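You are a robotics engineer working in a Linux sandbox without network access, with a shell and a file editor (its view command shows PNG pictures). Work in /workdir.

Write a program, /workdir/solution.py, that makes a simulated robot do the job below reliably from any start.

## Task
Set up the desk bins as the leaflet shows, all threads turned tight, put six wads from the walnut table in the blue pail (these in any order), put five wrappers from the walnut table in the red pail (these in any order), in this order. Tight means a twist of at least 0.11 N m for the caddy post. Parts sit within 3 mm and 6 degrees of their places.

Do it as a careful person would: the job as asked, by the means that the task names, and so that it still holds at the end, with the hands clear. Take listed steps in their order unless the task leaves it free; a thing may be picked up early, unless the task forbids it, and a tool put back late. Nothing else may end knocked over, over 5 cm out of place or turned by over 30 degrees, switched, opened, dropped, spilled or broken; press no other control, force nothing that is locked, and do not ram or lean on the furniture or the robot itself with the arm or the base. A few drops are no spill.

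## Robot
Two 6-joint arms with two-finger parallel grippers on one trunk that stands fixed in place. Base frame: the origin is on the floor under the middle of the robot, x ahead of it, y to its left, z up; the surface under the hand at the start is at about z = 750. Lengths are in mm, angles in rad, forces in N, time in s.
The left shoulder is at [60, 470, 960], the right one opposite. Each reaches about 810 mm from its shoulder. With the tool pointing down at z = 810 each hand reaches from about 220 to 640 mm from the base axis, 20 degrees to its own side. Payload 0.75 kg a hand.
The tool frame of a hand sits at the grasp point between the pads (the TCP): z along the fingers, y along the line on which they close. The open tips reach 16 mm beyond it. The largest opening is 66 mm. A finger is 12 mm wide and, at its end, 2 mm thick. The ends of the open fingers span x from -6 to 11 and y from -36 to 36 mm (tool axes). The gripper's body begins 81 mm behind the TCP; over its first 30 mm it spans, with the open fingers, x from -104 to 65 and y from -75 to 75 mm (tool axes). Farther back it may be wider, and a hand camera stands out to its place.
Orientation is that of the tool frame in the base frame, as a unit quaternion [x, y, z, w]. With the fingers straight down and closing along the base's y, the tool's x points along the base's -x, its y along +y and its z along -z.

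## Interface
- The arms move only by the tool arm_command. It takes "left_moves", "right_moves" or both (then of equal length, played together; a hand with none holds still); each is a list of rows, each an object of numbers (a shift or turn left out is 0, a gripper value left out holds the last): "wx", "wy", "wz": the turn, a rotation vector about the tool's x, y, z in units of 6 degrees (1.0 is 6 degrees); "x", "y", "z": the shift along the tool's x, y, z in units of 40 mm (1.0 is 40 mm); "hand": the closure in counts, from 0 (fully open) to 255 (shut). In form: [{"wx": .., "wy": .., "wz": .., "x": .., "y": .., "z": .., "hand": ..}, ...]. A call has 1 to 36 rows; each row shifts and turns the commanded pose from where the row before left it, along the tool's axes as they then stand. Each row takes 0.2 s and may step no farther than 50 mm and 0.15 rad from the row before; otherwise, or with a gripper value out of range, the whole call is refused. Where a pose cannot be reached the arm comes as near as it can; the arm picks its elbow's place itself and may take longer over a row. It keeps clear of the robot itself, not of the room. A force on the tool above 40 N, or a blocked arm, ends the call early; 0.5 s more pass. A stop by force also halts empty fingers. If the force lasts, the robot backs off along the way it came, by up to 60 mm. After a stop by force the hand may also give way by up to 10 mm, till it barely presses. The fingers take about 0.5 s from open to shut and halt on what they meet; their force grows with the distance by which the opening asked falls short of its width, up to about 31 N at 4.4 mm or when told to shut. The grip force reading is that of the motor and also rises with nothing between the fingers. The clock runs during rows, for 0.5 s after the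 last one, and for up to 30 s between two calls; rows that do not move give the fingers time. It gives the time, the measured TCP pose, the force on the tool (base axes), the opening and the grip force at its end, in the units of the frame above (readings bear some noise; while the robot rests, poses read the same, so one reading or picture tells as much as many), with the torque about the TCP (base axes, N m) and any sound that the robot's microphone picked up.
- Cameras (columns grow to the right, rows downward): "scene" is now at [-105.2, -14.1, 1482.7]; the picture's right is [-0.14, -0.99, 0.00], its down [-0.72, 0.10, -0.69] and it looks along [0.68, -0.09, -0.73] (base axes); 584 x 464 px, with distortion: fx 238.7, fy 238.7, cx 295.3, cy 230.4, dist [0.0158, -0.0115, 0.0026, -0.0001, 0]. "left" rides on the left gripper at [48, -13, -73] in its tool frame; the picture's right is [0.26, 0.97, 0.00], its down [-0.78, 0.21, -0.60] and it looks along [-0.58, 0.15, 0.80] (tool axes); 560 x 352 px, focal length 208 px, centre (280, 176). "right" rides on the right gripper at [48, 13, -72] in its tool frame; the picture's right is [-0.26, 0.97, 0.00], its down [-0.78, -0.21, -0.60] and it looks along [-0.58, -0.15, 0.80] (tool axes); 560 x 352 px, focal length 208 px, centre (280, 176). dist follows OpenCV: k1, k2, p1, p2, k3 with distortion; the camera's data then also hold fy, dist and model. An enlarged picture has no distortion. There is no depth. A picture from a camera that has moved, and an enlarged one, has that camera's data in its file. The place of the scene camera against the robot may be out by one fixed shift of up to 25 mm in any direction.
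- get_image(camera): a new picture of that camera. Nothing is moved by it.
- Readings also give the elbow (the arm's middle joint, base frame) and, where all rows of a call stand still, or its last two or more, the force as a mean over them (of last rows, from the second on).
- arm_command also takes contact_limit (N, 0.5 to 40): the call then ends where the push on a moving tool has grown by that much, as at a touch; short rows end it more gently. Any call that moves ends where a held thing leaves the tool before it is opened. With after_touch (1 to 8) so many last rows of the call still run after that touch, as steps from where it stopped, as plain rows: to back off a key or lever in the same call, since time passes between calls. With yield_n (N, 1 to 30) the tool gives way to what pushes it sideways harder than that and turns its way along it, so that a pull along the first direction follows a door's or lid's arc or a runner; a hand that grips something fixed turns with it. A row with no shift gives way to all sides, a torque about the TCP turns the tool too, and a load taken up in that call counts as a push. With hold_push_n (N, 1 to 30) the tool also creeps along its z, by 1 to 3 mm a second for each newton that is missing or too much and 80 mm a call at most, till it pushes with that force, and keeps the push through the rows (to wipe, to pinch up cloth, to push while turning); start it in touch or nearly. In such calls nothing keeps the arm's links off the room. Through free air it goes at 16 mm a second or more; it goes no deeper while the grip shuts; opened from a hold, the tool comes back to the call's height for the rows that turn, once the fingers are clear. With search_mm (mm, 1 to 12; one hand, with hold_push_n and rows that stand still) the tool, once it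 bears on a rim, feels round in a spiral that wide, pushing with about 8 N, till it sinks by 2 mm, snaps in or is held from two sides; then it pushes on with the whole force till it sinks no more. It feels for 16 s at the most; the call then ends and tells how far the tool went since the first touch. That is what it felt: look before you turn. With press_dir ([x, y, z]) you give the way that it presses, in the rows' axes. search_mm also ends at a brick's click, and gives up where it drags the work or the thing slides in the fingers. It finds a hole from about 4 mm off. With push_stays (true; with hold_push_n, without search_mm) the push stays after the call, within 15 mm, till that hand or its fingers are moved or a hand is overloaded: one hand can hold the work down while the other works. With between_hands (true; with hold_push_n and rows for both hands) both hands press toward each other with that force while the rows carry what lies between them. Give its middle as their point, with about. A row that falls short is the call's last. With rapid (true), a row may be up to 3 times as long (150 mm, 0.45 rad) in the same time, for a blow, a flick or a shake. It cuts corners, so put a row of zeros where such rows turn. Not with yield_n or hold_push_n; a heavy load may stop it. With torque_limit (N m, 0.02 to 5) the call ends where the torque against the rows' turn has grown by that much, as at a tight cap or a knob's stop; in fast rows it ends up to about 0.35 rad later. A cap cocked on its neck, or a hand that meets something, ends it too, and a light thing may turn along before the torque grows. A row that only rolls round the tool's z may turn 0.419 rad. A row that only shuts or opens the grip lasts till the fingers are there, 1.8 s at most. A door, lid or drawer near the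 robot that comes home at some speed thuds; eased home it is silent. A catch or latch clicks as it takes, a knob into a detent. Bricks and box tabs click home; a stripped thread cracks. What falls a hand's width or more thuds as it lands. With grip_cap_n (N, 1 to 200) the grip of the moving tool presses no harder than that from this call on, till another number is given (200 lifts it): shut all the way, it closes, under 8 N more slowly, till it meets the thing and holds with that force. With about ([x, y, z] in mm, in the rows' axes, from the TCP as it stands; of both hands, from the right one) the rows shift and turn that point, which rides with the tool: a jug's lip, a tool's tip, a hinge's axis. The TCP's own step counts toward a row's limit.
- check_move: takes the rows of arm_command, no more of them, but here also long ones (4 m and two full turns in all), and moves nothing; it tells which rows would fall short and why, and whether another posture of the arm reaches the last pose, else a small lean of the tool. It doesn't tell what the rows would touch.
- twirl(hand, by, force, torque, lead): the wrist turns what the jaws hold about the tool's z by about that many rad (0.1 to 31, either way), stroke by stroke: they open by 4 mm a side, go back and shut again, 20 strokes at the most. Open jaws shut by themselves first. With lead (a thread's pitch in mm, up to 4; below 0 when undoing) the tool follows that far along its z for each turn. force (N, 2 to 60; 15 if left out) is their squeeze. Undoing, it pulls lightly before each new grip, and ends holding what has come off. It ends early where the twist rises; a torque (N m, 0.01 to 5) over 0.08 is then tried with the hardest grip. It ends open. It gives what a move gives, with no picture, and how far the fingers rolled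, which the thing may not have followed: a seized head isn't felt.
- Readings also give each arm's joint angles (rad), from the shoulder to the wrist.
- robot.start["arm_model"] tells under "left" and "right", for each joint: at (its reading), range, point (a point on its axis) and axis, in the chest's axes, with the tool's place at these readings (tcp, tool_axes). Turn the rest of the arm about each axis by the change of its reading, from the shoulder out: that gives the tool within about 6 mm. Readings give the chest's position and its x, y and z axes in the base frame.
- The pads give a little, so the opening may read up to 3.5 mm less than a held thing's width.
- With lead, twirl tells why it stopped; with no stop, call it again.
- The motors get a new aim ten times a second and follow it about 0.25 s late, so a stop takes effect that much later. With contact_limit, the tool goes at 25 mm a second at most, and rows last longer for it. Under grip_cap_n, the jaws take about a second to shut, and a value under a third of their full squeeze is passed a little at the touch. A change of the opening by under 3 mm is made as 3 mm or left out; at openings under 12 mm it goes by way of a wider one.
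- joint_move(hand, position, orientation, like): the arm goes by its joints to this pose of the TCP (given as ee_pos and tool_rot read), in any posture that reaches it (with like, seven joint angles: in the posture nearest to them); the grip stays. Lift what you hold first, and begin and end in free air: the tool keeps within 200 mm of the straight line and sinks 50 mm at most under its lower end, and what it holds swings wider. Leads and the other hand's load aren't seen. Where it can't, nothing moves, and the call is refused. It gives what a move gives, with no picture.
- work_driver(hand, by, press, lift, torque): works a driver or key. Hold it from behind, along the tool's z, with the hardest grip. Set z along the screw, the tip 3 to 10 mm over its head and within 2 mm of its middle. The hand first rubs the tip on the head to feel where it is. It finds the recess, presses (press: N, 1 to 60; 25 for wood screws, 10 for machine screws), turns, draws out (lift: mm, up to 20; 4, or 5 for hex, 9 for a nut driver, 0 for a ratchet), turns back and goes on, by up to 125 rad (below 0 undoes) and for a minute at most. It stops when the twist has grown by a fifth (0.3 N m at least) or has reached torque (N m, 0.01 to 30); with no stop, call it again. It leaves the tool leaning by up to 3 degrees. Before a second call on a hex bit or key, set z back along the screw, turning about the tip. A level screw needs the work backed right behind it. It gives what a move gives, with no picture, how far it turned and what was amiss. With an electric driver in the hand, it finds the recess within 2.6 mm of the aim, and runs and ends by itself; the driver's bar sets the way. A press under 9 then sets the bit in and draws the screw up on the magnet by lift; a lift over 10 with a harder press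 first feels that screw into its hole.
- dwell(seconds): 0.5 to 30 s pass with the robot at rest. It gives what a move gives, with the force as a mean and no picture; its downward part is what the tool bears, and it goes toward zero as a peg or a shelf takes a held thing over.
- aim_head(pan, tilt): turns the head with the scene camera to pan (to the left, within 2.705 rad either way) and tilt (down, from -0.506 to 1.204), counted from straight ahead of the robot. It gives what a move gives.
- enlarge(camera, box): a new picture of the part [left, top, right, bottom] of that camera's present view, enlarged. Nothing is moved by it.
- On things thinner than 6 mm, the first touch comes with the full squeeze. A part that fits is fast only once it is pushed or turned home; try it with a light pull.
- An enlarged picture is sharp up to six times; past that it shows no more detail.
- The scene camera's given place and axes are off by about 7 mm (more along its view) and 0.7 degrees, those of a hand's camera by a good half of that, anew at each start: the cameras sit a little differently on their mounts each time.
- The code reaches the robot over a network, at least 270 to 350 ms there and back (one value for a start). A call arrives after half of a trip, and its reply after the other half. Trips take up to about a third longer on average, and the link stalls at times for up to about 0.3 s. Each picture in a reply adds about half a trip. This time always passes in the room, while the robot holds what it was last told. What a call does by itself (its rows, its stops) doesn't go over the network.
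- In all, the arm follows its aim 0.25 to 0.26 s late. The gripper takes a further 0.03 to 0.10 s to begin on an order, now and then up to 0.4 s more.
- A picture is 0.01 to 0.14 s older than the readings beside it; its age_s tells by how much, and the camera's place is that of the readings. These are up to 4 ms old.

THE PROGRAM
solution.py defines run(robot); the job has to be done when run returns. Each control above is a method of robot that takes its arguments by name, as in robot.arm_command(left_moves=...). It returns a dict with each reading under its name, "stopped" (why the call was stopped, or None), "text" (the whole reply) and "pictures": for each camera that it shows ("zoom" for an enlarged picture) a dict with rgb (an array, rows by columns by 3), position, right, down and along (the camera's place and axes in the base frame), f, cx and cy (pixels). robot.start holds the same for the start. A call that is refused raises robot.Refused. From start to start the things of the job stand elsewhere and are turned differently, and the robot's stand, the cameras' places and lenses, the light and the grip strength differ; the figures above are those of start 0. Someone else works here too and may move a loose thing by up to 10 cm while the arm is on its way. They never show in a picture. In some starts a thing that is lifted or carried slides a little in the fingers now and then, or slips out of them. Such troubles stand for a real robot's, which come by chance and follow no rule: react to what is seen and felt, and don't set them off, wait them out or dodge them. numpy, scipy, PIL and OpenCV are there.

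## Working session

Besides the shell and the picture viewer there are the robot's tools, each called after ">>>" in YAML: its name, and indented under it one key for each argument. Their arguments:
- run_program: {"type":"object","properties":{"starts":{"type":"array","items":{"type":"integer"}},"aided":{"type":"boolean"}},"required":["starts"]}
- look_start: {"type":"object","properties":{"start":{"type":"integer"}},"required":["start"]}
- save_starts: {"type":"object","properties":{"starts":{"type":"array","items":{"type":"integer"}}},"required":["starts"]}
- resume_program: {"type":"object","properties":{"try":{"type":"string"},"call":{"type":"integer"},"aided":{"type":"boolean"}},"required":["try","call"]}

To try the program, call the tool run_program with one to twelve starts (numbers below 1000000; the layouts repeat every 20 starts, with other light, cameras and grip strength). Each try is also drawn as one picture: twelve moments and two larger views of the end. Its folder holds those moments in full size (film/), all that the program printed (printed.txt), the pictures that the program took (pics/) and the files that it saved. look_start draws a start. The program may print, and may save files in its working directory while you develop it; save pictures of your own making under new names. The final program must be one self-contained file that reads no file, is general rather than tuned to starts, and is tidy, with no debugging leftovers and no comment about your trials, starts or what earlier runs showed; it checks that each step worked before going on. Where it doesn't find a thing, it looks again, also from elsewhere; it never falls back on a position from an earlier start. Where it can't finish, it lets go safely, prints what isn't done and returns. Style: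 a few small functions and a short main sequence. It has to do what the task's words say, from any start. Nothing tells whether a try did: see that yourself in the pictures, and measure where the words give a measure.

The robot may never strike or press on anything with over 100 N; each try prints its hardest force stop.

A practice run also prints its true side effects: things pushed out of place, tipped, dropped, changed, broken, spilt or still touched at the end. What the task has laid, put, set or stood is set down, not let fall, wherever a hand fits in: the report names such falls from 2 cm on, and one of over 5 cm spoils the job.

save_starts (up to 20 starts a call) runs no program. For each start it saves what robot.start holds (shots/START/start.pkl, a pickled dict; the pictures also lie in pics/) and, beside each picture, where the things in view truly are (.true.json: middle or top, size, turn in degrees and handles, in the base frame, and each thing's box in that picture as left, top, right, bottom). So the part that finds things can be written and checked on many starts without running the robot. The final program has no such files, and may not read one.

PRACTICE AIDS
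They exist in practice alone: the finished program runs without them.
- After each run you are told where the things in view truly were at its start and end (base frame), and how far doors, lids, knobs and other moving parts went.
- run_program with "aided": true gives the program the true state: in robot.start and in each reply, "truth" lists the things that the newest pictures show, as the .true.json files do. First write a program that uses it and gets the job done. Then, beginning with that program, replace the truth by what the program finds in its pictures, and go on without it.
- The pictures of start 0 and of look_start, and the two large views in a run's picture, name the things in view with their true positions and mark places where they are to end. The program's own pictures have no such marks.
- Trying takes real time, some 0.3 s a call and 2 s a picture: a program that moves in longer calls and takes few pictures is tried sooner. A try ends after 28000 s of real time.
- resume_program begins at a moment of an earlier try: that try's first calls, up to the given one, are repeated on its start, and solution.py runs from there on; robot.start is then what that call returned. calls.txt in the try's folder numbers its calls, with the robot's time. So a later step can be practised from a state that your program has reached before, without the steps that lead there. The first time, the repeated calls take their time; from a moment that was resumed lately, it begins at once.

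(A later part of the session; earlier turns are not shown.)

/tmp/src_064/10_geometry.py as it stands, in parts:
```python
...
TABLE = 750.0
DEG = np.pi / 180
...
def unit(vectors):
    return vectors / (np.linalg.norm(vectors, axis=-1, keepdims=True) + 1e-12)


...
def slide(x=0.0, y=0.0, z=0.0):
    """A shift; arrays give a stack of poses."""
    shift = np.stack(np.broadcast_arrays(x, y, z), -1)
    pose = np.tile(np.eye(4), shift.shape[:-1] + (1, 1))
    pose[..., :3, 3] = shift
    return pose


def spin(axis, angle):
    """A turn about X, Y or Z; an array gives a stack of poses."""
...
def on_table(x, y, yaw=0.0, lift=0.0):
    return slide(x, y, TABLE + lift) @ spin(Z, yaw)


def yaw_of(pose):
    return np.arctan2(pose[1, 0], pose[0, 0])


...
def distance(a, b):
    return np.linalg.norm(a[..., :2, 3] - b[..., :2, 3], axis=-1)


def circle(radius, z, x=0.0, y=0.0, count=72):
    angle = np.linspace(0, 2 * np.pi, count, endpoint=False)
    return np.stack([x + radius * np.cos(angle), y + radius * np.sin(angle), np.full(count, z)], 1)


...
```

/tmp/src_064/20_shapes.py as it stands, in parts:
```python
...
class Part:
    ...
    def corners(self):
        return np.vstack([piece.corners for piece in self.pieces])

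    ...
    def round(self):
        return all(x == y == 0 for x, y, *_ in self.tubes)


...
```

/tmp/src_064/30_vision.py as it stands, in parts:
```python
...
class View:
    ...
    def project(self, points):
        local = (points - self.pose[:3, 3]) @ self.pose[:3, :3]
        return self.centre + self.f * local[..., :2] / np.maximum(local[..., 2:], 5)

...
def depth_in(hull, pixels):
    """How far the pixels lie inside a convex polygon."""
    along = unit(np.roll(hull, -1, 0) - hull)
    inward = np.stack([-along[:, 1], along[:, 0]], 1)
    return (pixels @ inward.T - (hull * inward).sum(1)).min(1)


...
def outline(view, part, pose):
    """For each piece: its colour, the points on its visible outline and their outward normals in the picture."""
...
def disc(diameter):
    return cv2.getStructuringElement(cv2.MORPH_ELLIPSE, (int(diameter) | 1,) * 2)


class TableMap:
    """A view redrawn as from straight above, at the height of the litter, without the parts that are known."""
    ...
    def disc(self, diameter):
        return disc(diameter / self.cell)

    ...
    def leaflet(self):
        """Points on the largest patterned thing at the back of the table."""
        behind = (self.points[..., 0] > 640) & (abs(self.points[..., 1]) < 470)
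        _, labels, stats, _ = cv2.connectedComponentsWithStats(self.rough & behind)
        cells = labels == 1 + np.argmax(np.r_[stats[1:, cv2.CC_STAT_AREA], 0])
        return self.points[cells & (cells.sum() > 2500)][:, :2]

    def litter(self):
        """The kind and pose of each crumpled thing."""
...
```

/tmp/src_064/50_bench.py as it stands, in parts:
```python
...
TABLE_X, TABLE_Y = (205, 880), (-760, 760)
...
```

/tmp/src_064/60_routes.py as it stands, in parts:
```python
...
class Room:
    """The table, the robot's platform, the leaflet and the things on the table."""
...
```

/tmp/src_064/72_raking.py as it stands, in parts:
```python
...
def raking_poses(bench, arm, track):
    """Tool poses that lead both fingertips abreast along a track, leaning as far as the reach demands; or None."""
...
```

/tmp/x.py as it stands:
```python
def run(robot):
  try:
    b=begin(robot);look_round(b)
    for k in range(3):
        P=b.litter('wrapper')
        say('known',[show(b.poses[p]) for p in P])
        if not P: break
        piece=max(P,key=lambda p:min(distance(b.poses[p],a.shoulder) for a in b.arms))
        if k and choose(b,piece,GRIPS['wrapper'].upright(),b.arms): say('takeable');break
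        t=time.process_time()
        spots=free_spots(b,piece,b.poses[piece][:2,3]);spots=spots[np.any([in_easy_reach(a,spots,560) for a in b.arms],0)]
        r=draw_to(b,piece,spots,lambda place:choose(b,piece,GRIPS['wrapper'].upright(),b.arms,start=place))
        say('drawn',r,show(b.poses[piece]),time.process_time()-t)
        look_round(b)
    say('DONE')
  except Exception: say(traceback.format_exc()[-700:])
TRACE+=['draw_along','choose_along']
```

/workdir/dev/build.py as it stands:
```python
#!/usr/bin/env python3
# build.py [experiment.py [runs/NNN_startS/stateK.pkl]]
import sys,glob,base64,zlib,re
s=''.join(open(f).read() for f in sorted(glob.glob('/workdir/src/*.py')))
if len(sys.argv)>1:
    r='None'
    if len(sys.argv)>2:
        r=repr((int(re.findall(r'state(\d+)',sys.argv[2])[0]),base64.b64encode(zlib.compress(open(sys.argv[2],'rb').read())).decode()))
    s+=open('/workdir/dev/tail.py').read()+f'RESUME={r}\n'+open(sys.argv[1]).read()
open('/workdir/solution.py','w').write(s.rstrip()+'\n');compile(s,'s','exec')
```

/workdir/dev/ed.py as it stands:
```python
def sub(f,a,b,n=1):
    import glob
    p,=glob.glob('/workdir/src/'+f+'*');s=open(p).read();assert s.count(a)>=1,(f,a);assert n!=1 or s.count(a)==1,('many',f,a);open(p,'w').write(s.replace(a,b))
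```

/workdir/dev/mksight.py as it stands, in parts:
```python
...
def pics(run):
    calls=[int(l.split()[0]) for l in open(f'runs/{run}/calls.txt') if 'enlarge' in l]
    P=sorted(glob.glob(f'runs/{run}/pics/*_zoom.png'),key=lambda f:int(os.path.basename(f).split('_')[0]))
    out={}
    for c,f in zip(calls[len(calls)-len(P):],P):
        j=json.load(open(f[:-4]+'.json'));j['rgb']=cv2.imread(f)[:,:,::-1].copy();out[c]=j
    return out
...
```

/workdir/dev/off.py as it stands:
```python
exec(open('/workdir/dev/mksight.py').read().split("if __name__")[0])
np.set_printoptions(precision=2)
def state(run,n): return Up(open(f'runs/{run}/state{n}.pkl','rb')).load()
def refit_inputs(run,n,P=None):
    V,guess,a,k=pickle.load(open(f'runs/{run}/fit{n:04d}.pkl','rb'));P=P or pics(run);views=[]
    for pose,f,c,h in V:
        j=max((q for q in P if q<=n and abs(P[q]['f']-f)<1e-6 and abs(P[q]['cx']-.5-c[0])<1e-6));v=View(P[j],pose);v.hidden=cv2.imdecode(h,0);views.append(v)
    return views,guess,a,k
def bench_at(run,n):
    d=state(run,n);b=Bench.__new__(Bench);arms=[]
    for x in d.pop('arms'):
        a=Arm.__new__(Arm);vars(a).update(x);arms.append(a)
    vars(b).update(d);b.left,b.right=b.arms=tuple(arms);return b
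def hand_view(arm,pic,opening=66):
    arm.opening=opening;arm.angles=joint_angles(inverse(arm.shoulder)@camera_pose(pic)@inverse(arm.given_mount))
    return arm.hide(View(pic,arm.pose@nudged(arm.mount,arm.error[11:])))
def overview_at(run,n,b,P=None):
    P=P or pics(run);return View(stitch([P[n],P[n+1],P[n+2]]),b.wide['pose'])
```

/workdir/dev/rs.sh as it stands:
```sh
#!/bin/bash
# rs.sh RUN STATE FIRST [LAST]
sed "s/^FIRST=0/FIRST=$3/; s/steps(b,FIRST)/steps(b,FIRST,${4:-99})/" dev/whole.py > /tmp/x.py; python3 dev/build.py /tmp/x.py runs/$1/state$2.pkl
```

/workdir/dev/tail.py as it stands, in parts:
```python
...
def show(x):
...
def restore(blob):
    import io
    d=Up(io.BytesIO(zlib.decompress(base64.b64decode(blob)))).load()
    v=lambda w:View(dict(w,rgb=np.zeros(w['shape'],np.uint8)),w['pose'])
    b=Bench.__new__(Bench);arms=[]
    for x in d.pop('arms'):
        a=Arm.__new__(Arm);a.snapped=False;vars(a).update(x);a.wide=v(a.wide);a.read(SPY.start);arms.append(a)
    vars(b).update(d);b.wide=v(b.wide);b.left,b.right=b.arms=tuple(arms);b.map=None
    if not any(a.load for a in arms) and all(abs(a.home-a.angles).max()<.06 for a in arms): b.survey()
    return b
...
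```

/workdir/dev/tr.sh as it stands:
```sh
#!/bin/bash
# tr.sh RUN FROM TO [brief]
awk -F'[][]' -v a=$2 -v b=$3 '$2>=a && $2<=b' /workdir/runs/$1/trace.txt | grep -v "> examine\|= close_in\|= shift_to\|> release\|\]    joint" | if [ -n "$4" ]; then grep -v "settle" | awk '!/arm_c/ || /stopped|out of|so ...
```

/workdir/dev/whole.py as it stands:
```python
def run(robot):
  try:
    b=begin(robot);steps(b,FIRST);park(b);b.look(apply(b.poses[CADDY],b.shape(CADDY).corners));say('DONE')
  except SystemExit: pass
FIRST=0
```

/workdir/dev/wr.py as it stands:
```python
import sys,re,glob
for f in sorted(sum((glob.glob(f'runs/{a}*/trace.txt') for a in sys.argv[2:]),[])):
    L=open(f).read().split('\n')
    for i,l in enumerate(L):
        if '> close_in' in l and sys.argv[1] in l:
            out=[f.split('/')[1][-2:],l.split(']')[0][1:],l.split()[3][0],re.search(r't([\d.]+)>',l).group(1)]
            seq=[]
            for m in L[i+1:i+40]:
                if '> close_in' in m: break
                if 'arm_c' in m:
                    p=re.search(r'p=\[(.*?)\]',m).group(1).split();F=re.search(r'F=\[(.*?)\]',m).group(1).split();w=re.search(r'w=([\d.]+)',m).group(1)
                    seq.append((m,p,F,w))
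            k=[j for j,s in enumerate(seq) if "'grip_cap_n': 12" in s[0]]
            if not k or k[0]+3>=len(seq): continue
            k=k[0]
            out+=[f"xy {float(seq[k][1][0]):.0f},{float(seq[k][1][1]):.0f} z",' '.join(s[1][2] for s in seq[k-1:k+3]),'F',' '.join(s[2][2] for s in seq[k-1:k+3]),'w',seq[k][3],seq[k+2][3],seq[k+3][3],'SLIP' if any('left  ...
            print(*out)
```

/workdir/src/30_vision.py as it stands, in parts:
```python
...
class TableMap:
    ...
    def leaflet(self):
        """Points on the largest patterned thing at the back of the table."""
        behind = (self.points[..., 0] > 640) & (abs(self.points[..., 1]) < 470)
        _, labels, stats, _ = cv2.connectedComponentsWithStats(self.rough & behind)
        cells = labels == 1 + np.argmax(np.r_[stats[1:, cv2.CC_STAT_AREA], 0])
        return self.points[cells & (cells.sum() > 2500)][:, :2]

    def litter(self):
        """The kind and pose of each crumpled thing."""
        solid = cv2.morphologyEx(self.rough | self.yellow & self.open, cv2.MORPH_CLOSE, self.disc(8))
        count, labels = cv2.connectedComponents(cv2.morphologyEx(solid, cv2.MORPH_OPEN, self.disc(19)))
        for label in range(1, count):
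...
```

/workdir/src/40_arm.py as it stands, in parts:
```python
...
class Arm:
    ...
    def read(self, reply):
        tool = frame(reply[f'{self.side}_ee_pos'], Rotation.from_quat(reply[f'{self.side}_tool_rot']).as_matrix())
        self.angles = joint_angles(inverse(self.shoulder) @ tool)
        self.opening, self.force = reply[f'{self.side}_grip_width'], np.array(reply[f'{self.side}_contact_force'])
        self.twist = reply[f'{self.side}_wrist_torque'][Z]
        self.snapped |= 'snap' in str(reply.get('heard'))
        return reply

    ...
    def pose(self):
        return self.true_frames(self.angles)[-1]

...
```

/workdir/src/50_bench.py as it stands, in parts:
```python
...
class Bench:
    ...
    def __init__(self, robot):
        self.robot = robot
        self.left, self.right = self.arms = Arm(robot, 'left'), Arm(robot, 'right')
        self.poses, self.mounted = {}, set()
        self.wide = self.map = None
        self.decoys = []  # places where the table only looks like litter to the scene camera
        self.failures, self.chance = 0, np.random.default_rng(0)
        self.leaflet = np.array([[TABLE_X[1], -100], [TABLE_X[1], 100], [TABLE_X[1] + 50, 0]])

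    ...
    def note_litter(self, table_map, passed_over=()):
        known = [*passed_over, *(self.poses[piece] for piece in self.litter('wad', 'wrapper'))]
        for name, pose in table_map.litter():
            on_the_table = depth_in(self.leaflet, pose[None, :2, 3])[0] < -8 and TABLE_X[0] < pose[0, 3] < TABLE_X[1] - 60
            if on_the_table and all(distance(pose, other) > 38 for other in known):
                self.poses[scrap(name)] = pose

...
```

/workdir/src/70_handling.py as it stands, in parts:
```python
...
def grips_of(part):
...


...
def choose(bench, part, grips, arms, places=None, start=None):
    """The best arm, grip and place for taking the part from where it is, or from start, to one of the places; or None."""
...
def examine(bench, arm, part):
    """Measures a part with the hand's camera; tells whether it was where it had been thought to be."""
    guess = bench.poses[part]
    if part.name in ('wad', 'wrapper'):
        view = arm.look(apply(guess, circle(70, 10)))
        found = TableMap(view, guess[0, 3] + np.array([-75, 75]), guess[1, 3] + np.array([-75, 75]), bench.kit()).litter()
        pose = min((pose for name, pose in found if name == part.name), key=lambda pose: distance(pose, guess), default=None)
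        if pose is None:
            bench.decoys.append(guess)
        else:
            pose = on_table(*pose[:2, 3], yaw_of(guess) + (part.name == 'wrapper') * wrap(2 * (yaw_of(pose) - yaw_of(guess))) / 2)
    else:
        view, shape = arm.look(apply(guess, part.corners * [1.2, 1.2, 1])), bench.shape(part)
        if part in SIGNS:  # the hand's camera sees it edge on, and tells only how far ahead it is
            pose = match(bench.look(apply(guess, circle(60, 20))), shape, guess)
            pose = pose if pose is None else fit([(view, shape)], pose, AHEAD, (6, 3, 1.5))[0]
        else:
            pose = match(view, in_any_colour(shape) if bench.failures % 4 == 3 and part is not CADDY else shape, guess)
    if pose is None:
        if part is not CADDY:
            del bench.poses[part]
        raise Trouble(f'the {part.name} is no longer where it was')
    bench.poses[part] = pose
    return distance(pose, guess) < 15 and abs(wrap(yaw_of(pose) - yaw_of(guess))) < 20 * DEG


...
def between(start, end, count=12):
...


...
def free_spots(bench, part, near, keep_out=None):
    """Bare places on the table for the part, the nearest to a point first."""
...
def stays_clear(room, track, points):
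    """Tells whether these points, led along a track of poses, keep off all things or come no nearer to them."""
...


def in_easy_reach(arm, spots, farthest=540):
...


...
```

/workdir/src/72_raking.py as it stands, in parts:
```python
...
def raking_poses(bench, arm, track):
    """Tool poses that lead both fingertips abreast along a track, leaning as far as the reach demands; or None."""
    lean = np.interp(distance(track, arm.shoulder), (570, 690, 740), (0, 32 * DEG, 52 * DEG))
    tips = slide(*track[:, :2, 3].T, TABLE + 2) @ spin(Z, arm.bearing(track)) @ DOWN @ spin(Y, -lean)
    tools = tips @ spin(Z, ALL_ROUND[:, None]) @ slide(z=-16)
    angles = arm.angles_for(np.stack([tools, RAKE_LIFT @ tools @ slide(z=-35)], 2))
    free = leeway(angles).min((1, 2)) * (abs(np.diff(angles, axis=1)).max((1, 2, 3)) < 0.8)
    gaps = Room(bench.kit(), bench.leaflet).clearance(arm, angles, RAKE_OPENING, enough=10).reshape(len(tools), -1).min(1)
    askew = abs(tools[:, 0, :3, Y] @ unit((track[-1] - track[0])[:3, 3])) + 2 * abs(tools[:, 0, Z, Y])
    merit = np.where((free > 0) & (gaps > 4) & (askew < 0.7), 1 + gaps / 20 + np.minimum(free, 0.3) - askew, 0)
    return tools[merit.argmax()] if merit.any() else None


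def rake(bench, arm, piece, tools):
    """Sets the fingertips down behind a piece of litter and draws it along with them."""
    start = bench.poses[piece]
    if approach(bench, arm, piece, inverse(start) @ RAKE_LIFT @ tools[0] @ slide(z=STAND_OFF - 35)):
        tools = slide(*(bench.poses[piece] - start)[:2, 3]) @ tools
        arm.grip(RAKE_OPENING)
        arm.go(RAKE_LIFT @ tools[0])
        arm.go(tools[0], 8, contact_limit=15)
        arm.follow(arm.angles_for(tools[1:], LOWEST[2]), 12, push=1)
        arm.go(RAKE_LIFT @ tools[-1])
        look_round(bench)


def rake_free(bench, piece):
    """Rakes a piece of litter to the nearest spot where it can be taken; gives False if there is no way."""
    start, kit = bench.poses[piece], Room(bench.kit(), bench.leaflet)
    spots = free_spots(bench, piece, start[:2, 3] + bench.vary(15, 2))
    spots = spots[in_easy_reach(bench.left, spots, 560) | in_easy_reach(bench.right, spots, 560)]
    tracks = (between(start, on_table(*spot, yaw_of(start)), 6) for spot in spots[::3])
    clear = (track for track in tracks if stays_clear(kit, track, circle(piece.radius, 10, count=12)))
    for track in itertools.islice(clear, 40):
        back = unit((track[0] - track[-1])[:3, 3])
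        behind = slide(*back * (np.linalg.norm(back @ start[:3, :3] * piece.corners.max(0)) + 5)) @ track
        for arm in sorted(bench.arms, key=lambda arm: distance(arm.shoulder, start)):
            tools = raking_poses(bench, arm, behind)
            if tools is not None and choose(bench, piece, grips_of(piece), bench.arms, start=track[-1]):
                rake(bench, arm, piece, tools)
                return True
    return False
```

View /workdir/runs/066_start58/film.png

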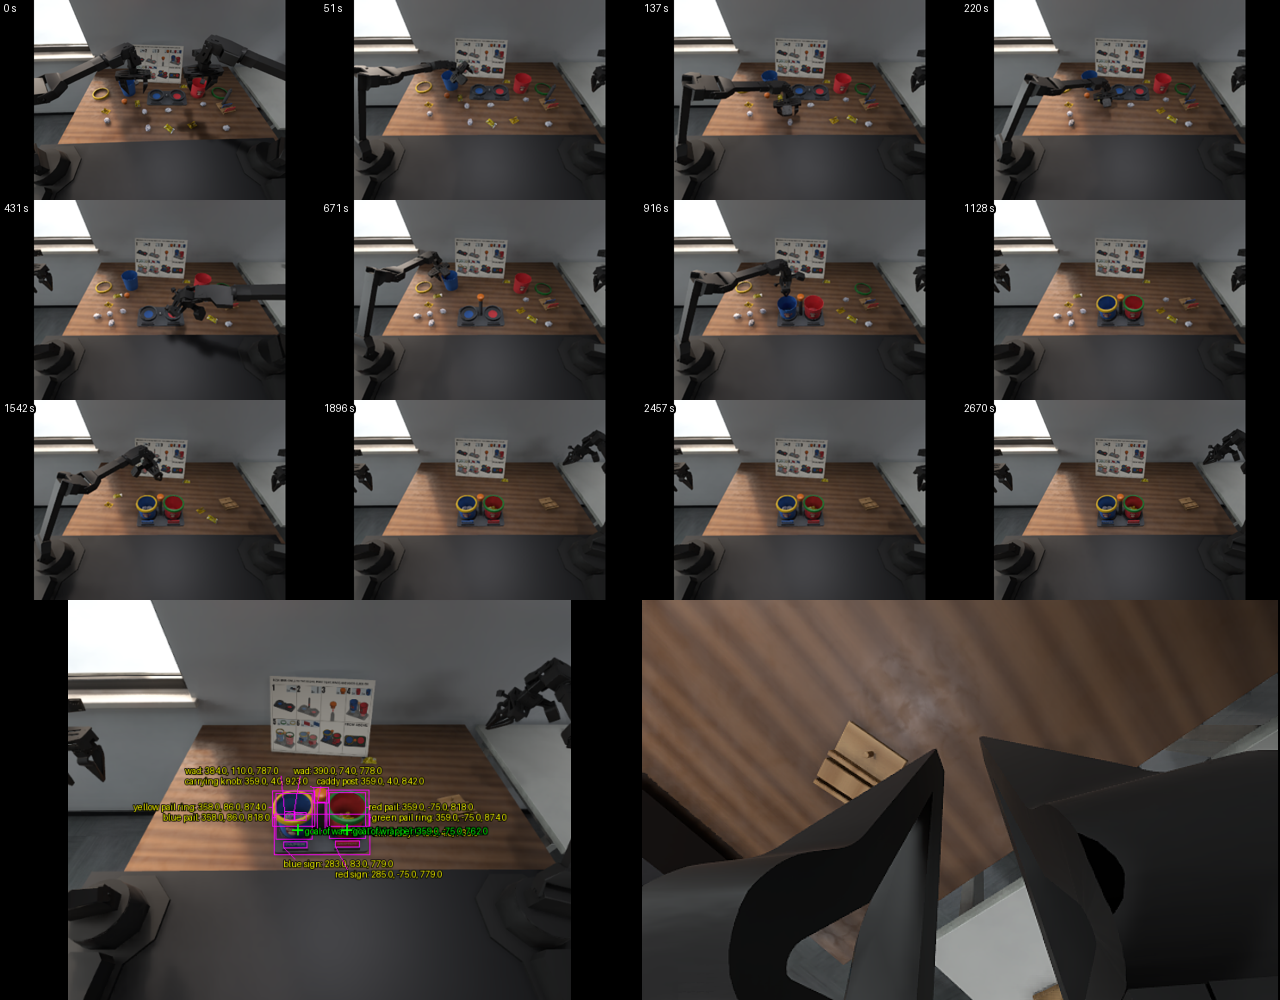

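```bash
cd /workdir && cat > /tmp/t.py <<'E'
exec(open('/workdir/dev/off.py').read())
run='066_start58';P=pics(run)
b=bench_at(run,997)
print(b.leaflet)
v=overview_at(run,1016,b,P);b.map=TableMap(v,TABLE_X,TABLE_Y,b.kit(),whole_table=True)
print([(n,show(p),depth_in(b.leaflet,p[None,:2,3])) for n,p in b.map.litter()])
for w in b.litter('wrapper'):
    print(show(b.poses[w]),[distance(a.shoulder,b.poses[w]) for a in b.arms])
    start, kit = b.poses[w], Room(b.kit(), b.leaflet)
    spots = free_spots(b, w, start[:2, 3]);print(len(spots))
    spots = spots[in_easy_reach(b.left, spots, 560) | in_easy_reach(b.right, spots, 560)];print(len(spots))
    tracks = [between(start, on_table(*spot, yaw_of(start)), 6) for spot in spots[::3]]
    clear = [t for t in tracks if stays_clear(kit, t, circle(w.radius, 10, count=12))];print(len(clear))
    for track in clear[:40]:
        back = unit((track[0] - track[-1])[:3, 3])
        behind = slide(*back * (np.linalg.norm(back @ start[:3, :3] * w.corners.max(0)) + 5)) @ track
        print(track[-1,:2,3],[raking_poses(b, a, behind) is not None for a in b.arms],choose(b, w, grips_of(w), b.arms, start=track[-1]) is not None,end='; ')
print(bench_at(run,1056).leaflet,bench_at(run,1056).decoys)
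im=v.rgb.astype(np.uint8).copy()
for q in b.leaflet: cv2.circle(im,tuple(v.project(np.r_[q,762]).astype(int)),3,(255,0,0),-1)
c=v.project(np.array([700,-100,750.])).astype(int);cv2.imwrite('/tmp/m.png',cv2.resize(im[max(c[1]-200,0):c[1]+120,c[0]-250:c[0]+250,::-1],None,fx=2,fy=2))
E
python3 /tmp/t.py
```

```text
[[ 912.2    -0.84]
 [ 878.5   246.5 ]
 [ 860.5   246.5 ]
 [ 830.7   242.66]
 [ 808.    239.  ]
 [ 764.5   231.5 ]
 [ 757.    230.  ]
 [ 751.    227.  ]
 [ 748.    224.  ]
 [ 743.5   215.  ]
 [ 740.11  195.49]
 [ 725.11   36.49]
 [ 719.5   -23.5 ]
 [ 707.11 -167.51]
 [ 706.   -184.  ]
 [ 706.   -188.5 ]
 [ 707.5  -191.5 ]
 [ 710.5  -196.  ]
 [ 715.   -200.5 ]
 [ 719.5  -203.5 ]
 [ 724.   -205.  ]
 [ 872.11 -232.01]
 [ 878.11 -232.01]
 [ 878.5  -232.  ]]Traceback (most recent call last):
  File "/tmp/t.py", line 5, in <module>
    v=overview_at(run,1016,b,P);b.map=TableMap(v,TABLE_X,TABLE_Y,b.kit(),whole_table=True)
  File "<string>", line 18, in overview_at
KeyError: 1016
```

View /tmp/m.png

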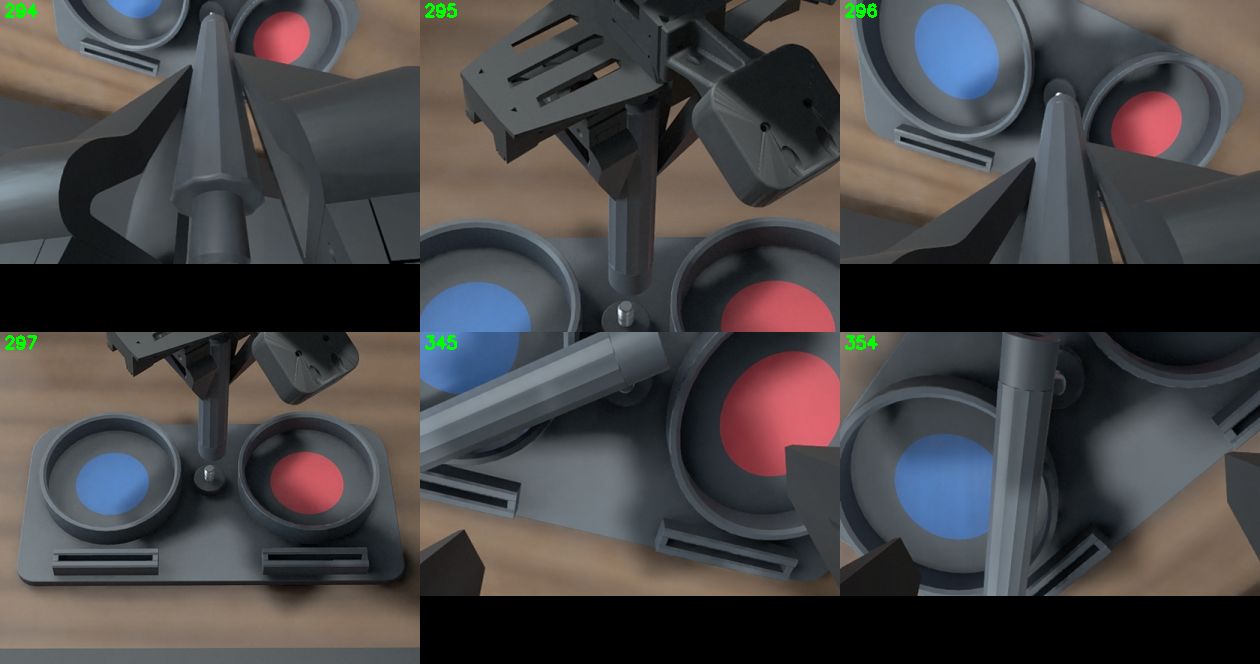

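```bash
cd /workdir && sed -i 's/overview_at(run,1016/overview_at(run,1017/; s/^print(b.leaflet)//; s/^print(bench_at(run,1056).leaflet,/print(bench_at(run,1056).leaflet[bench_at(run,1056).leaflet[:,1]<-150],/' /tmp/t.py && python3 /tmp/t.py
```

```text
[('wad', '<[861.64 149.42 750.  ] y99.3 t0.0>', array([29.82])), ('wad', '<[829.54 111.72 750.  ] y135.7 t0.0>', array([66.71])), ('wad', '<[821.4  216.98 750.  ] y66.1 t0.0>', array([23.87])), ('wad', '<[ 831.47 -152.08  750.  ] y76.2 t0.0>', array([58.07])), ('wad', '<[871.79  51.03 750.  ] y96.1 t0.0>', array([33.04]))]
<[ 678.04 -209.73  750.  ] y91.2 t0.0> [np.float64(918.6966874586242), np.float64(670.6070091779976)]
667
392
121
[ 583. -277.] [False, False] True; [ 583. -298.] [False, False] True; [ 541. -193.] [False, False] True; [ 583. -319.] [False, False] True; [ 541. -277.] [False, False] True; [ 520. -235.] [False, False] True; [ 520. -256.] [False, False] True; [ 562. -340.] [False, False] True; [ 499. -214.] [False, False] True; [ 499. -256.] [False, False] True; [ 562. -361.] [False, False] True; [ 583. -382.] [False, False] True; [ 541. -361.] [False, False] True; [ 604. -403.] [False, False] True; [ 478. -277.] [False, False] True; [ 520. -361.] [False, False] True; [ 457. -235.] [False, False] True; [ 604. -424.] [False, False] True; [ 583. -424.] [False, False] True; [ 436. -235.] [False, False] True; [ 457. -319.] [False, False] True; [ 583. -445.] [False, False] True; [ 415. -235.] [False, False] True; [ 415. -256.] [False, False] True; [ 436. -340.] [False, False] True; [ 415. -319.] [False, False] True; [ 604. -487.] [False, False] True; [ 583. -487.] [False, False] True; [ 415. -361.] [False, False] True; [ 373. -235.] [False, False] True; [ 373. -277.] [False, False] True; [ 373. -298.] [False,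 False] True; [ 352. -214.] [False, False] True; [ 352. -256.] [False, False] True; [ 352. -298.] [False, False] True; [ 331. -214.] [False, False] True; [ 331. -256.] [False, False] True; [ 331. -277.] [False, False] True; [ 331. -319.] [False, False] True; [ 604. -571.] [False, False] True; [[ 667.   -184.  ]
 [ 667.   -226.  ]
 [ 668.5  -227.5 ]
 [ 671.5  -229.  ]
 [ 695.5  -233.5 ]
 [ 704.5  -233.5 ]
 [ 878.11 -232.01]
 [ 878.5  -232.  ]] []
```

View /tmp/m.png

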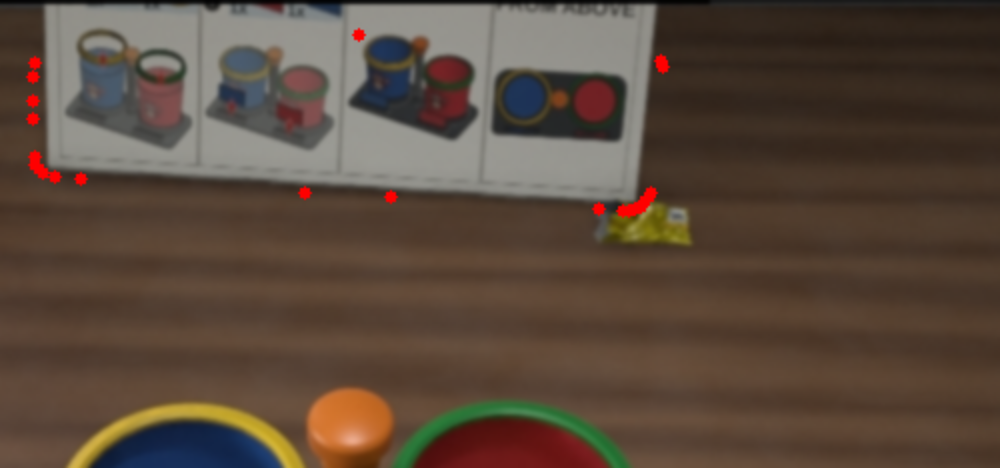

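```bash
cd /workdir && python3 - <<'E'
exec(open('dev/ed.py').read())
sub('30','''        """Points on the largest patterned thing at the back of the table."""
''','''        """Points on the largest patterned thing at the back of the table, without what lies before its straight foot."""
''')
sub('30','''        return self.points[cells & (cells.sum() > 2500)][:, :2]

    def litter(self):
        """The kind and pose of each crumpled thing."""
        solid = cv2.morphologyEx(self.rough | self.yellow & self.open, cv2.MORPH_CLOSE, self.disc(8))
''','''        if cells.sum() < 2500:
            return np.empty((0, 2))
        points, foot = self.points[cells][:, :2], self.points[cells & (cells.cumsum(0) == 1)][:, :2]
        normals = spin(Z, np.arange(-30, 30, 0.5) * DEG)[:, :2, X]
        levels = normals @ foot.T
        support = (abs(levels[:, :, None] - levels[:, None]) < 2).sum(2)
        best = np.unravel_index(support.argmax(), support.shape)
        return points[points @ normals[best[0]] > levels[best] - 2]

    def litter(self, leaflet):
        """The kind and pose of each crumpled thing outside the leaflet's outline."""
        outside = depth_in(leaflet, self.points[..., :2].reshape(-1, 2)).reshape(self.open.shape) < -2
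        solid = cv2.morphologyEx((self.rough | self.yellow & self.open) & outside, cv2.MORPH_CLOSE, self.disc(8))
''')
sub('50','''        for name, pose in table_map.litter():
            on_the_table = depth_in(self.leaflet, pose[None, :2, 3])[0] < -8 and TABLE_X[0] < pose[0, 3] < TABLE_X[1] - 60
            if on_the_table and all(''','''        for name, pose in table_map.litter(self.leaflet):
            if TABLE_X[0] < pose[0, 3] < TABLE_X[1] - 60 and all(''')
sub('70',"bench.kit()).litter()","bench.kit()).litter(bench.leaflet)")
sub('50',"np.array([[TABLE_X[1], -100], [TABLE_X[1], 100], [TABLE_X[1] + 50, 0]])","np.array([[TABLE_X[1], -100], [TABLE_X[1] + 50, 0], [TABLE_X[1], 100]])")
sub('72',"slide(*track[:, :2, 3].T, TABLE + 2)","slide(*track[:, :3, 3].T)")
sub('72','''    """Sets the fingertips down behind a piece of litter and draws it along with them."""''','''    """Sets the fingertips down behind a piece of litter, or on it, and draws it along with them."""''')
sub('72','''    for track in itertools.islice(clear, 40):
        back = unit((track[0] - track[-1])[:3, 3])
        behind = slide(*back * (np.linalg.norm(back @ start[:3, :3] * piece.corners.max(0)) + 5)) @ track
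        for arm in sorted(bench.arms, key=lambda arm: distance(arm.shoulder, start)):
            tools = raking_poses(bench, arm, behind)
''','''    for on_top, track in itertools.product((False, True), itertools.islice(clear, 40)):
        back = unit((track[0] - track[-1])[:3, 3])
        behind = back[:2] * (np.linalg.norm(back @ start[:3, :3] * piece.corners.max(0)) + 5)
        tips = (slide(z=piece.height - 9) if on_top else slide(*behind, 2)) @ track
        for arm in sorted(bench.arms, key=lambda arm: distance(arm.shoulder, start)):
            tools = raking_poses(bench, arm, tips)
''')
E
cat > /tmp/t.py <<'E'
exec(open('/workdir/dev/off.py').read())
import glob,re
tiles=[]
for run in ['066_start58','066_start54','066_start56','066_start60','066_start61','066_start64','066_start65','066_start66']:
  P=pics(run);S=sorted(int(re.findall(r'state(\d+)',f)[0]) for f in glob.glob(f'runs/{run}/state*.pkl'))
  for st in (S[0],1014) if run.endswith('58') else S[:1]:
    b=bench_at(run,st)
    n=[k for k in sorted(P) if (k>st if st>100 else k>8) and all(k+j in P and np.linalg.norm(np.array(P[k+j]['position'])-P[k]['position'])<1 and P[k+j]['position'][2]>1400 and P[k+j]['f']<1100 for j in range(3))][0]
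    v=overview_at(run,n,b,P);m=TableMap(v,TABLE_X,TABLE_Y,b.kit(),whole_table=True)
    t=time.process_time()
    L=cv2.convexHull(np.vstack([[[880,-100],[930,0],[880,100]],m.leaflet()]).astype(np.float32))[:,0]
    found=list(m.litter(L));print(run,n,sum(k=='wad' for k,_ in found),sum(k=='wrapper' for k,_ in found),round(time.process_time()-t,2),[(k,p[:2,3].round()) for k,p in found if p[0,3]>660])
    im=v.rgb.astype(np.uint8).copy()
    cv2.polylines(im,[v.project(np.c_[L,np.full(len(L),762)]).astype(np.int32)],True,(255,0,0),1)
    c=v.project(np.array([720,0,750.])).astype(int);tiles.append(cv2.resize(im[max(c[1]-100,0):c[1]+80,c[0]-300:c[0]+300,::-1],(480,144)))
cv2.imwrite('/tmp/m.png',np.vstack([np.hstack(tiles[k:k+3]) for k in (0,3,6)]))
E
python3 /tmp/t.py
```

```text
066_start58 11 6 5 0.35 [('wrapper', array([ 695., -210.]))]
066_start58 1017 0 1 0.26 [('wrapper', array([ 685., -195.]))]
066_start54 11 7 5 0.18 []
066_start56 11 6 5 0.15 []
066_start60 11 6 5 0.15 [('wrapper', array([ 687., -196.]))]
066_start61 11 6 5 0.19 []
066_start64 11 6 5 0.19 []
066_start65 11 7 5 0.17 [('wad', array([683., 114.])), ('wrapper', array([ 711., -233.]))]
066_start66 11 6 5 0.23 [('wad', array([ 662., -117.]))]
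```

View /tmp/m.png

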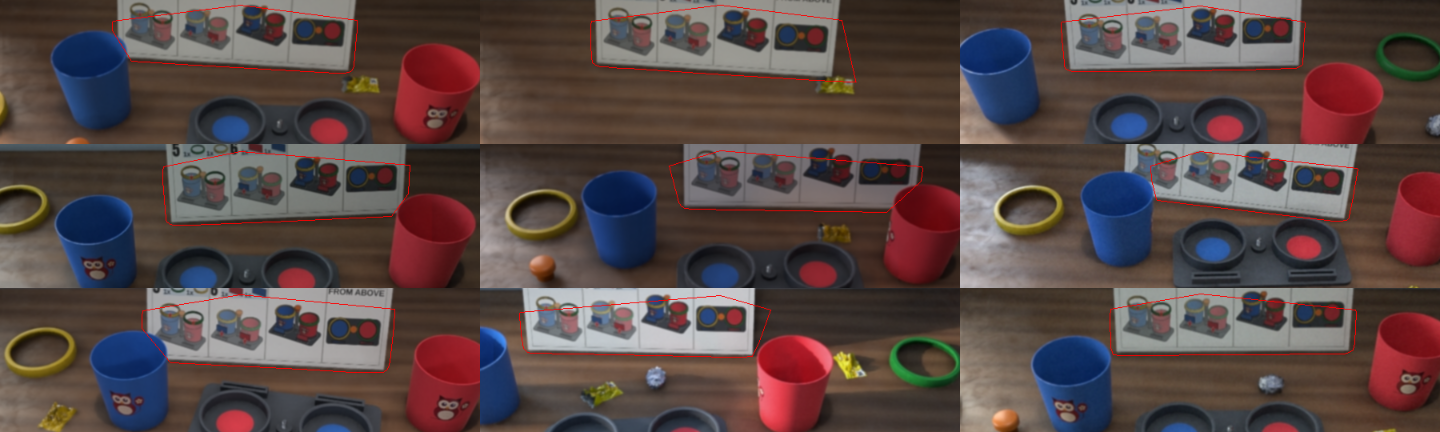

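```bash
cd /workdir && sed -i 's/np.array(\[\[TABLE_X\[1\], -100\], \[TABLE_X\[1\] + 50, 0\], \[TABLE_X\[1\], 100\]\])/np.array([[TABLE_X[1], -100], [TABLE_X[1], 100], [TABLE_X[1] + 50, 0]])/' src/50* && dev/rs.sh 066_start58 997 29; python3 dev/wr.py wrapper 066 | cut -c1-200 | tail -50
```

```text
58 97 r 0.0 xy 313,-223 z 767.8 767.8 767.8 768. F 8.7 14.9 -0.9 0.4 w 43.8 39.0 39.0 
58 153 l 0.0 xy 512,156 z 767.4 767. 767.2 767.5 F 8.7 8.6 2.9 5.3 w 36.2 35.8 35.8 
58 922 r 0.0 xy 319,-336 z 766.7 766.6 766.8 766.9 F 18.2 22.2 0.3 1.1 w 57.6 38.4 38.1 
58 941 r 0.0 xy 389,-281 z 767.3 767. 767.1 767.1 F 10.1 20.8 0.3 -0.9 w 50.9 39.0 39.0 
58 959 l 0.0 xy 443,368 z 766.3 766.1 766.5 766.6 F 8.3 16.2 -0.9 0. w 38.4 33.3 33.3 
58 978 l 0.0 xy 532,318 z 766.9 766.2 766.4 766.4 F 6.8 8.5 2.8 0.2 w 36.5 36.2 36.2 
58 997 r 40.0 xy 688,-229 z 774.3 774. 780. 779.3 F 6.9 5.1 6.7 1.4 w 39.0 0.0 16.0 SLIP
60 110 r 0.0 xy 442,-188 z 766.3 765.7 765.8 765.7 F 5.5 6.3 0.6 2.5 w 38.4 38.4 38.4 
60 126 l 0.0 xy 521,164 z 766.8 766.7 766.7 766.7 F 6. 6. 2.3 0.6 w 36.1 35.6 35.6 
60 166 r 0.0 xy 346,-281 z 765.8 765.7 765.7 765.7 F 7.9 9. 8.3 6.5 w 38.6 38.4 38.4 
60 833 r 0.0 xy 323,-589 z 766.1 766. 766.2 766.3 F 10.6 13.9 2.9 -1. w 38.6 38.4 38.4 
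60 852 r 0.0 xy 347,-507 z 766.3 765.9 765.9 766. F 6.3 8.6 2.2 1.8 w 37.5 37.3 37.3 
60 868 l 0.0 xy 509,374 z 766.3 766.2 766.2 766.2 F 9.1 8.4 3.8 3.2 w 35.6 33.6 33.4 
60 887 l 0.0 xy 470,221 z 766.5 766.4 766.4 766.5 F 6.3 10.7 -0.8 0. w 36.3 36.1 36.1 
60 920 r 0.0 xy 574,-289 z 766.1 765.7 765.7 765.7 F 6.7 5.8 5. 4.4 w 39.8 39.6 39.6 
61 85 r 0.0 xy 479,-228 z 765.3 765.2 765.2 765.4 F 7. 10.1 -0.4 -0.4 w 37.6 37.2 37.2 
61 121 l 0.0 xy 317,109 z 767.7 767. 767. 767. F 6.2 4.4 1.2 1.6 w 37.6 36.1 36.1 
61 137 l 0.0 xy 436,83 z 767.3 767.3 767.5 767.7 F 5.7 8.9 0.3 -0.4 w 39.5 39.1 39.1 SLIP
61 167 l 0.0 xy 462,174 z 766.9 766.8 766.8 766.9 F 8.2 8.7 4.4 0.8 w 36.8 33.6 33.6 
61 183 l 0.0 xy 461,56 z 767.2 767.3 767.3 767.3 F 5.5 3. 8.9 9.6 w 31.7 31.5 31.5 
61 856 r 0.0 xy 326,-335 z 765.9 765.7 765.8 765.8 F 12.9 13.1 3.6 -0.1 w 39.1 37.6 37.6 
61 875 r 0.0 xy 532,-339 z 765.8 765.6 765.7 765.8 F 10.1 5.5 8.3 4.3 w 41.4 38.2 38.2 
61 894 l 0.0 xy 508,248 z 766.7 766.5 766.9 767. F 6.3 8.7 -0.8 0.4 w 36.8 36.3 36.3 
61 913 l 0.0 xy 578,292 z 766.4 766.5 766.5 766.5 F 5.7 8. 2.4 0.2 w 35.5 33.4 33.4 
61 941 l 0.0 xy 502,369 z 766.4 766. 766.1 766.1 F 9.1 11.8 2.5 0.3 w 35.3 34.9 34.9 SLIP
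61 993 l 0.0 xy 342,343 z 766.6 766.1 766.1 766.1 F 10.9 12.9 5.2 3.3 w 36.3 35.9 35.9 SLIP
61 1061 l 0.0 xy 586,317 z 766.6 766.3 766.3 766.6 F 6.4 10.1 1.3 -0.7 w 39.9 39.3 39.3 
64 82 r 0.0 xy 293,-216 z 765.7 765.5 765.5 765.8 F 9.6 11.6 1.4 1.9 w 38.9 38.4 38.2 
64 96 r 0.0 xy 398,-119 z 765.6 765.5 765.6 768.4 F 7.8 10. 0.8 6.9 w 40.3 37.4 21.2 
64 136 r 0.0 xy 398,-109 z 765.7 765.5 766.5 766.8 F 6.7 11.7 -0.9 -1. w 39.6 39.3 39.3 
64 187 l 0.0 xy 309,136 z 767.6 767.2 767.2 767.2 F 6.5 3.6 2.7 2.1 w 36.0 35.8 35.8 
64 224 r 0.0 xy 354,-250 z 765.7 765.8 765.8 765.9 F 8.1 9.2 2.2 -0.7 w 38.5 38.2 38.2 
64 822 r 0.0 xy 337,-512 z 765.8 765.6 765.7 765.8 F 7.8 12.6 3.3 0.2 w 40.0 39.4 39.3 
64 840 r 0.0 xy 331,-432 z 765.6 765.5 765.5 765.9 F 9.8 8.9 6.6 7.5 w 37.4 36.0 36.0 
64 858 r 0.0 xy 416,-547 z 765.9 765.5 765.7 765.8 F 10.8 14.7 1.6 -0.3 w 38.7 38.4 38.4 
64 874 l 0.0 xy 423,251 z 767.1 767.2 767.3 767.4 F 7.3 8.8 1.7 -0.6 w 36.1 35.9 35.9 
64 893 l 0.0 xy 593,310 z 767. 766.9 767.1 767.2 F 10.2 10.4 -1.3 -0.4 w 35.5 33.5 33.5 
65 94 r 0.0 xy 304,-3 z 766.3 766.4 766.4 766.4 F 7.6 5.8 4.5 3.8 w 39.2 39.2 39.2 
65 843 r 0.0 xy 320,-402 z 766.2 766.1 766.3 766.3 F 17.4 20. 0.5 1.6 w 64.4 39.2 39.2 
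65 863 l 0.0 xy 367,333 z 765.9 765.9 765.9 766.2 F 9.6 12.9 1.8 -1.3 w 35.5 33.7 33.7 
65 881 l 0.0 xy 462,365 z 765.9 765.8 765.9 766. F 7. 15.2 0.7 -0.6 w 36.3 35.9 35.9 
65 911 l 0.0 xy 570,262 z 766.2 765.8 765.8 766.3 F 6.4 10.1 1.3 0.3 w 38.5 38.1 38.1 
65 959 r 0.0 xy 566,-309 z 766.4 766.5 766.5 766.5 F 6.6 5.3 5.3 4.3 w 37.4 37.0 37.0 
66 97 r 0.0 xy 384,-85 z 766.9 766.7 767.5 767.6 F 7.6 7.2 0.4 -0.5 w 39.8 39.3 39.3 
66 113 l 0.0 xy 350,122 z 766.9 766.8 768.4 768.7 F 5.6 10.8 -1.8 -0.8 w 36.0 35.7 35.7 
66 746 r 0.0 xy 318,-429 z 766.4 766.3 766.3 766.4 F 17.5 20.6 5.9 -0.4 w 61.9 36.9 36.7 
66 765 r 0.0 xy 375,-356 z 766.5 766.3 766.3 766.4 F 9.4 11.7 5.1 3. w 39.6 39.3 39.3 SLIP
66 781 r 0.0 xy 539,-317 z 766.4 766.1 766.4 766.6 F 6.3 9.1 -0.6 -1. w 38.8 38.2 38.2 
66 798 l 0.0 xy 442,322 z 766.1 766.1 766.3 766.4 F 9.8 11.1 7.1 2.1 w 36.6 36.0 36.0 
66 818 l 0.0 xy 461,239 z 766.4 766.2 766.4 766.4 F 7.2 8.3 -0.7 0.5 w 36.7 34.3 34.3 
```

>>> resume_program:
  try: "066_start58"
  call: 997
  aided: true

```text
start 58: the program ran to its end; ended at 1689 s after 0 calls; force stops 0; side effects: none; picture: runs/067_start58/film.png
truly, at the start (base frame, mm): bin caddy middle [560.0, -64.0, 765.0], turned -92.0 degrees; blue pail middle [631.0, 233.0, 810.0], turned 83.0 degrees; blue sign middle [445.0, -480.0, 779.0], turned -77.0 degrees; red pail middle [595.0, -305.0, 810.0], turned -90.0 degrees; red sign middle [411.0, -488.0, 779.0], turned -77.0 degrees; caddy post middle [479.0, -472.0, 834.0], turned 103.0 degrees; carrying knob middle [519.0, 252.0, 767.0], turned -67.0 degrees; yellow pail ring middle [620.0, 456.0, 758.0], turned 49.0 degrees; green pail ring middle [597.0, -489.0, 758.0], turned -82.0 degrees;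 wad middle [426.0, 99.0, 763.0], turned -164.0 degrees; wad middle [433.0, -66.0, 763.0], turned 93.0 degrees; wad middle [362.0, 340.0, 762.0], turned 39.0 degrees; wad middle [283.0, -421.0, 762.0], turned -67.0 degrees; wad middle [298.0, 70.0, 761.0], turned 0.0 degrees; wad middle [481.0, -327.0, 763.0], turned 105.0 degrees; wrapper middle [512.0, 158.0, 760.0], turned 11.0 degrees
truly, at the end (base frame, mm): bin caddy middle [345.0, 4.0, 765.0], turned -90.0 degrees; blue pail middle [358.0, 86.0, 818.0], turned -92.0 degrees; blue sign middle [283.0, 83.0, 779.0], turned -89.0 degrees; red pail middle [359.0, -75.0, 818.0], turned -90.0 degrees; red sign middle [285.0, -75.0, 779.0], turned -90.0 degrees; caddy post middle [359.0, 4.0, 842.0], turned -16.0 degrees; carrying knob middle [359.0, 4.0, 923.0], turned -96.0 degrees; yellow pail ring middle [358.0, 86.0, 874.0], turned -12.0 degrees; green pail ring middle [359.0, -75.0, 874.0], turned 12.0 degrees; wad middle [358.0, 88.0, 773.0], turned 29.0 degrees; blue pail top [358.0, 86.0, 762.0], turned -92.0 degrees; wad middle [325.0, 91.0, 778.0], turned -84.0 degrees; wad middle [390.0, 74.0, 778.0], turned -111.0 degrees; wad middle [356.0, 60.0, 780.0], turned 53.0 degrees; wad middle [384.0, 110.0, 787.0], turned -39.0 degrees; wrapper middle [345.0, -75.0, 771.0], turned -89.0 degrees
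[997] FAILED attempt y", line 1996, in bin_piece
    if not (tackle(bench, name, pail) or seek(bench, name, pail, LOOKOUTS)):
            ~~~~~~^^^^^^^^^^^^^^^^^^^
  File "solution.py", line 1974, in tackle
    or bench.failures % 3 < 2 and any(rake_free(bench, piece) for piece in bench.litter(name))
                                  ~~~^^^^^^^^^^^^^^^^^^^^^^^^^^^^^^^^^^^^^^^^^^^^^^^^^^^^^^^^^
  File "solution.py", line 1974, in <genexpr>
    or bench.failures % 3 < 2 and any(rake_free(bench, piece) for piece in bench.litter(name))
                                      ~~~~~~~~~^^^^^^^^^^^^^^
  File "solution.py", line 1519, in rake_free
    spots = free_spots(bench, piece, start[:2, 3] + bench.vary(15, 2))
  File "solution.py", line 1395, in free_spots
    spots = bench.map.bare_spots(min(part.radius + 12, 70))
            ^^^^^^^^^^^^^^^^^^^^
AttributeError: 'NoneType' object has no attribute 'bare_spots'
```

```bash
cd /workdir && sed -i 's/^    if not any(a.load for a in arms) and all(abs(a.home-a.angles).max()<.06 for a in arms): b.survey()/    if not any(a.load for a in arms): look_round(b)/' dev/tail.py && dev/rs.sh 066_start58 997 29; W=200 dev/tr.sh 066_start65 488 512 | grep -v "trim\|weigh" | head -40
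```

```text
[488] arm_c r n=4 {'contact_limit': 10} p=[ 387.6 -113.4 870.5] F=[ 0.4 -0.1 1.5] w=30.0 T=0.02 t=839.4
[489] arm_c r n=1 {'grip_cap_n': 200} p=[ 386.3 -113.4 868. ] F=[-2.9 -2.5 0.2] w=1.9 T=-0.01 t=840.6
[490] arm_c r n=2 p=[ 390.1 -109.8 873.1] F=[-3.8 -3.8 -1.3] w=1.9 T=-0.06 t=841.8
[491] arm_c r n=1 p=[ 390.7 -110.1 872.1] F=[0.4 0.1 0.6] w=1.9 T=0.0 t=842.9
[492] arm_c r n=1 p=[ 390.6 -110.2 871.8] F=[-0.3 1.3 1.3] w=30.0 T=-0.01 t=844.1
[493] arm_c r n=4 p=[ 390.8 -113.1 906.4] F=[ 1.2 1.1 -3.2] w=30.0 T=-0.06 t=845.8
[493] = lead_to red pail . <[354.6 -69.5 758. ] y-93.6 t0.0> -> True 0.2s
[494] arm_c r n=14 p=[ 284.1 -519.6 1078.4] F=[ 2. -1.4 1.1] w=30.0 T=-0.02 t=849.5
[495] > sight_owl red pail
[496] fit red pail <[358.1 -68.1 758. ] y-93.6 t0.0> d [3.6 1.4 0. 0. 0. 0. ] share 0.99 TRUE [354, -68, 818] y-93 t0
[496] = sight_owl red pail -> True 0.0s
[496] checkpoint turn the owls to the front 496
[496] STEP lay the yellow ring on
[496] > pick_for yellow ring . left a(12, 4, 4)
[496] ! pick_for the yellow ring is not to be seen
[496] ## trouble mount yellow ring . : the yellow ring is not to be seen
[496] checkpoint trouble 496
[496] > recover
[500] fit caddy <[346. 12.4 750. ] y-93.6 t0.0> d [ 0.1 -0. 0. 0. 0. -0. ] share 0.64 TRUE [343, 13, 765] y-93 t0
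[501] fit yellow ring <[669. 637. 750.] y0.0 t0.0> d [ 1.6 2.6 -0. 0. -0. 0. ] share 0.37 TRUE [669, 641, 758] y74 t0
[501] > pick_for yellow ring . left a(12, 4, 4)
[501] ! pick_for the yellow ring is not to be seen
[501] ## trouble mount yellow ring . : the yellow ring is not to be seen
[501] checkpoint trouble 501
[501] > recover
[505] fit caddy <[346. 12.4 750. ] y-93.6 t0.0> d [ 0. 0. 0. 0. 0. -0.] share 0.65 TRUE [343, 13, 765] y-93 t0
[505] > pick_for yellow ring . left a(12, 4, 4)
[505] > close_in left yellow ring . <[ -0. -57.6 20.8] y180.0 t20.0>
[506] arm_c l n=1 p=[ 279.5 520.2 1076.9] F=[-0.3 0.9 0.3] w=65.9 T=-0.01 t=858.7
[507] arm_c l n=12 p=[645.2 580.9 835.4] F=[-6.3 -2. 0.2] w=65.9 T=-0.01 t=862.0
[508] fit yellow ring <[672.7 640.6 750. ] y-0.0 t0.0> d [-1. 0.2 -0. 0. 0. -0. ] share 0.93 TRUE [669, 641, 758] y74 t0
[508] = examine left yellow ring -> True 0.0s
[509] arm_c l n=1 p=[648.3 580.3 836.5] F=[-0.4 -0.1 0.9] w=34.0 T=-0.02 t=863.8
[510] arm_c l n=4 p=[659.1 581.4 796.6] F=[-6. -1.6 1.9] w=34.0 T=-0.01 t=865.4
[510] settle [-1.3 -0.1 0.8 0. -0.1 0. ] -> [-1.3 -0.1 0.8 0. -0.1 0. ] 0
[511] arm_c l n=4 {'contact_limit': 10} p=[668.6 581.7 769.5] F=[-7.1 -0.8 1.3] w=34.0 T=0.0 t=867.4
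[512] arm_c l n=1 {'grip_cap_n': 200} p=[670.6 581. 770.2] F=[-0.5 -0.6 1. ] w=10.0 T=0.01 t=868.6
```

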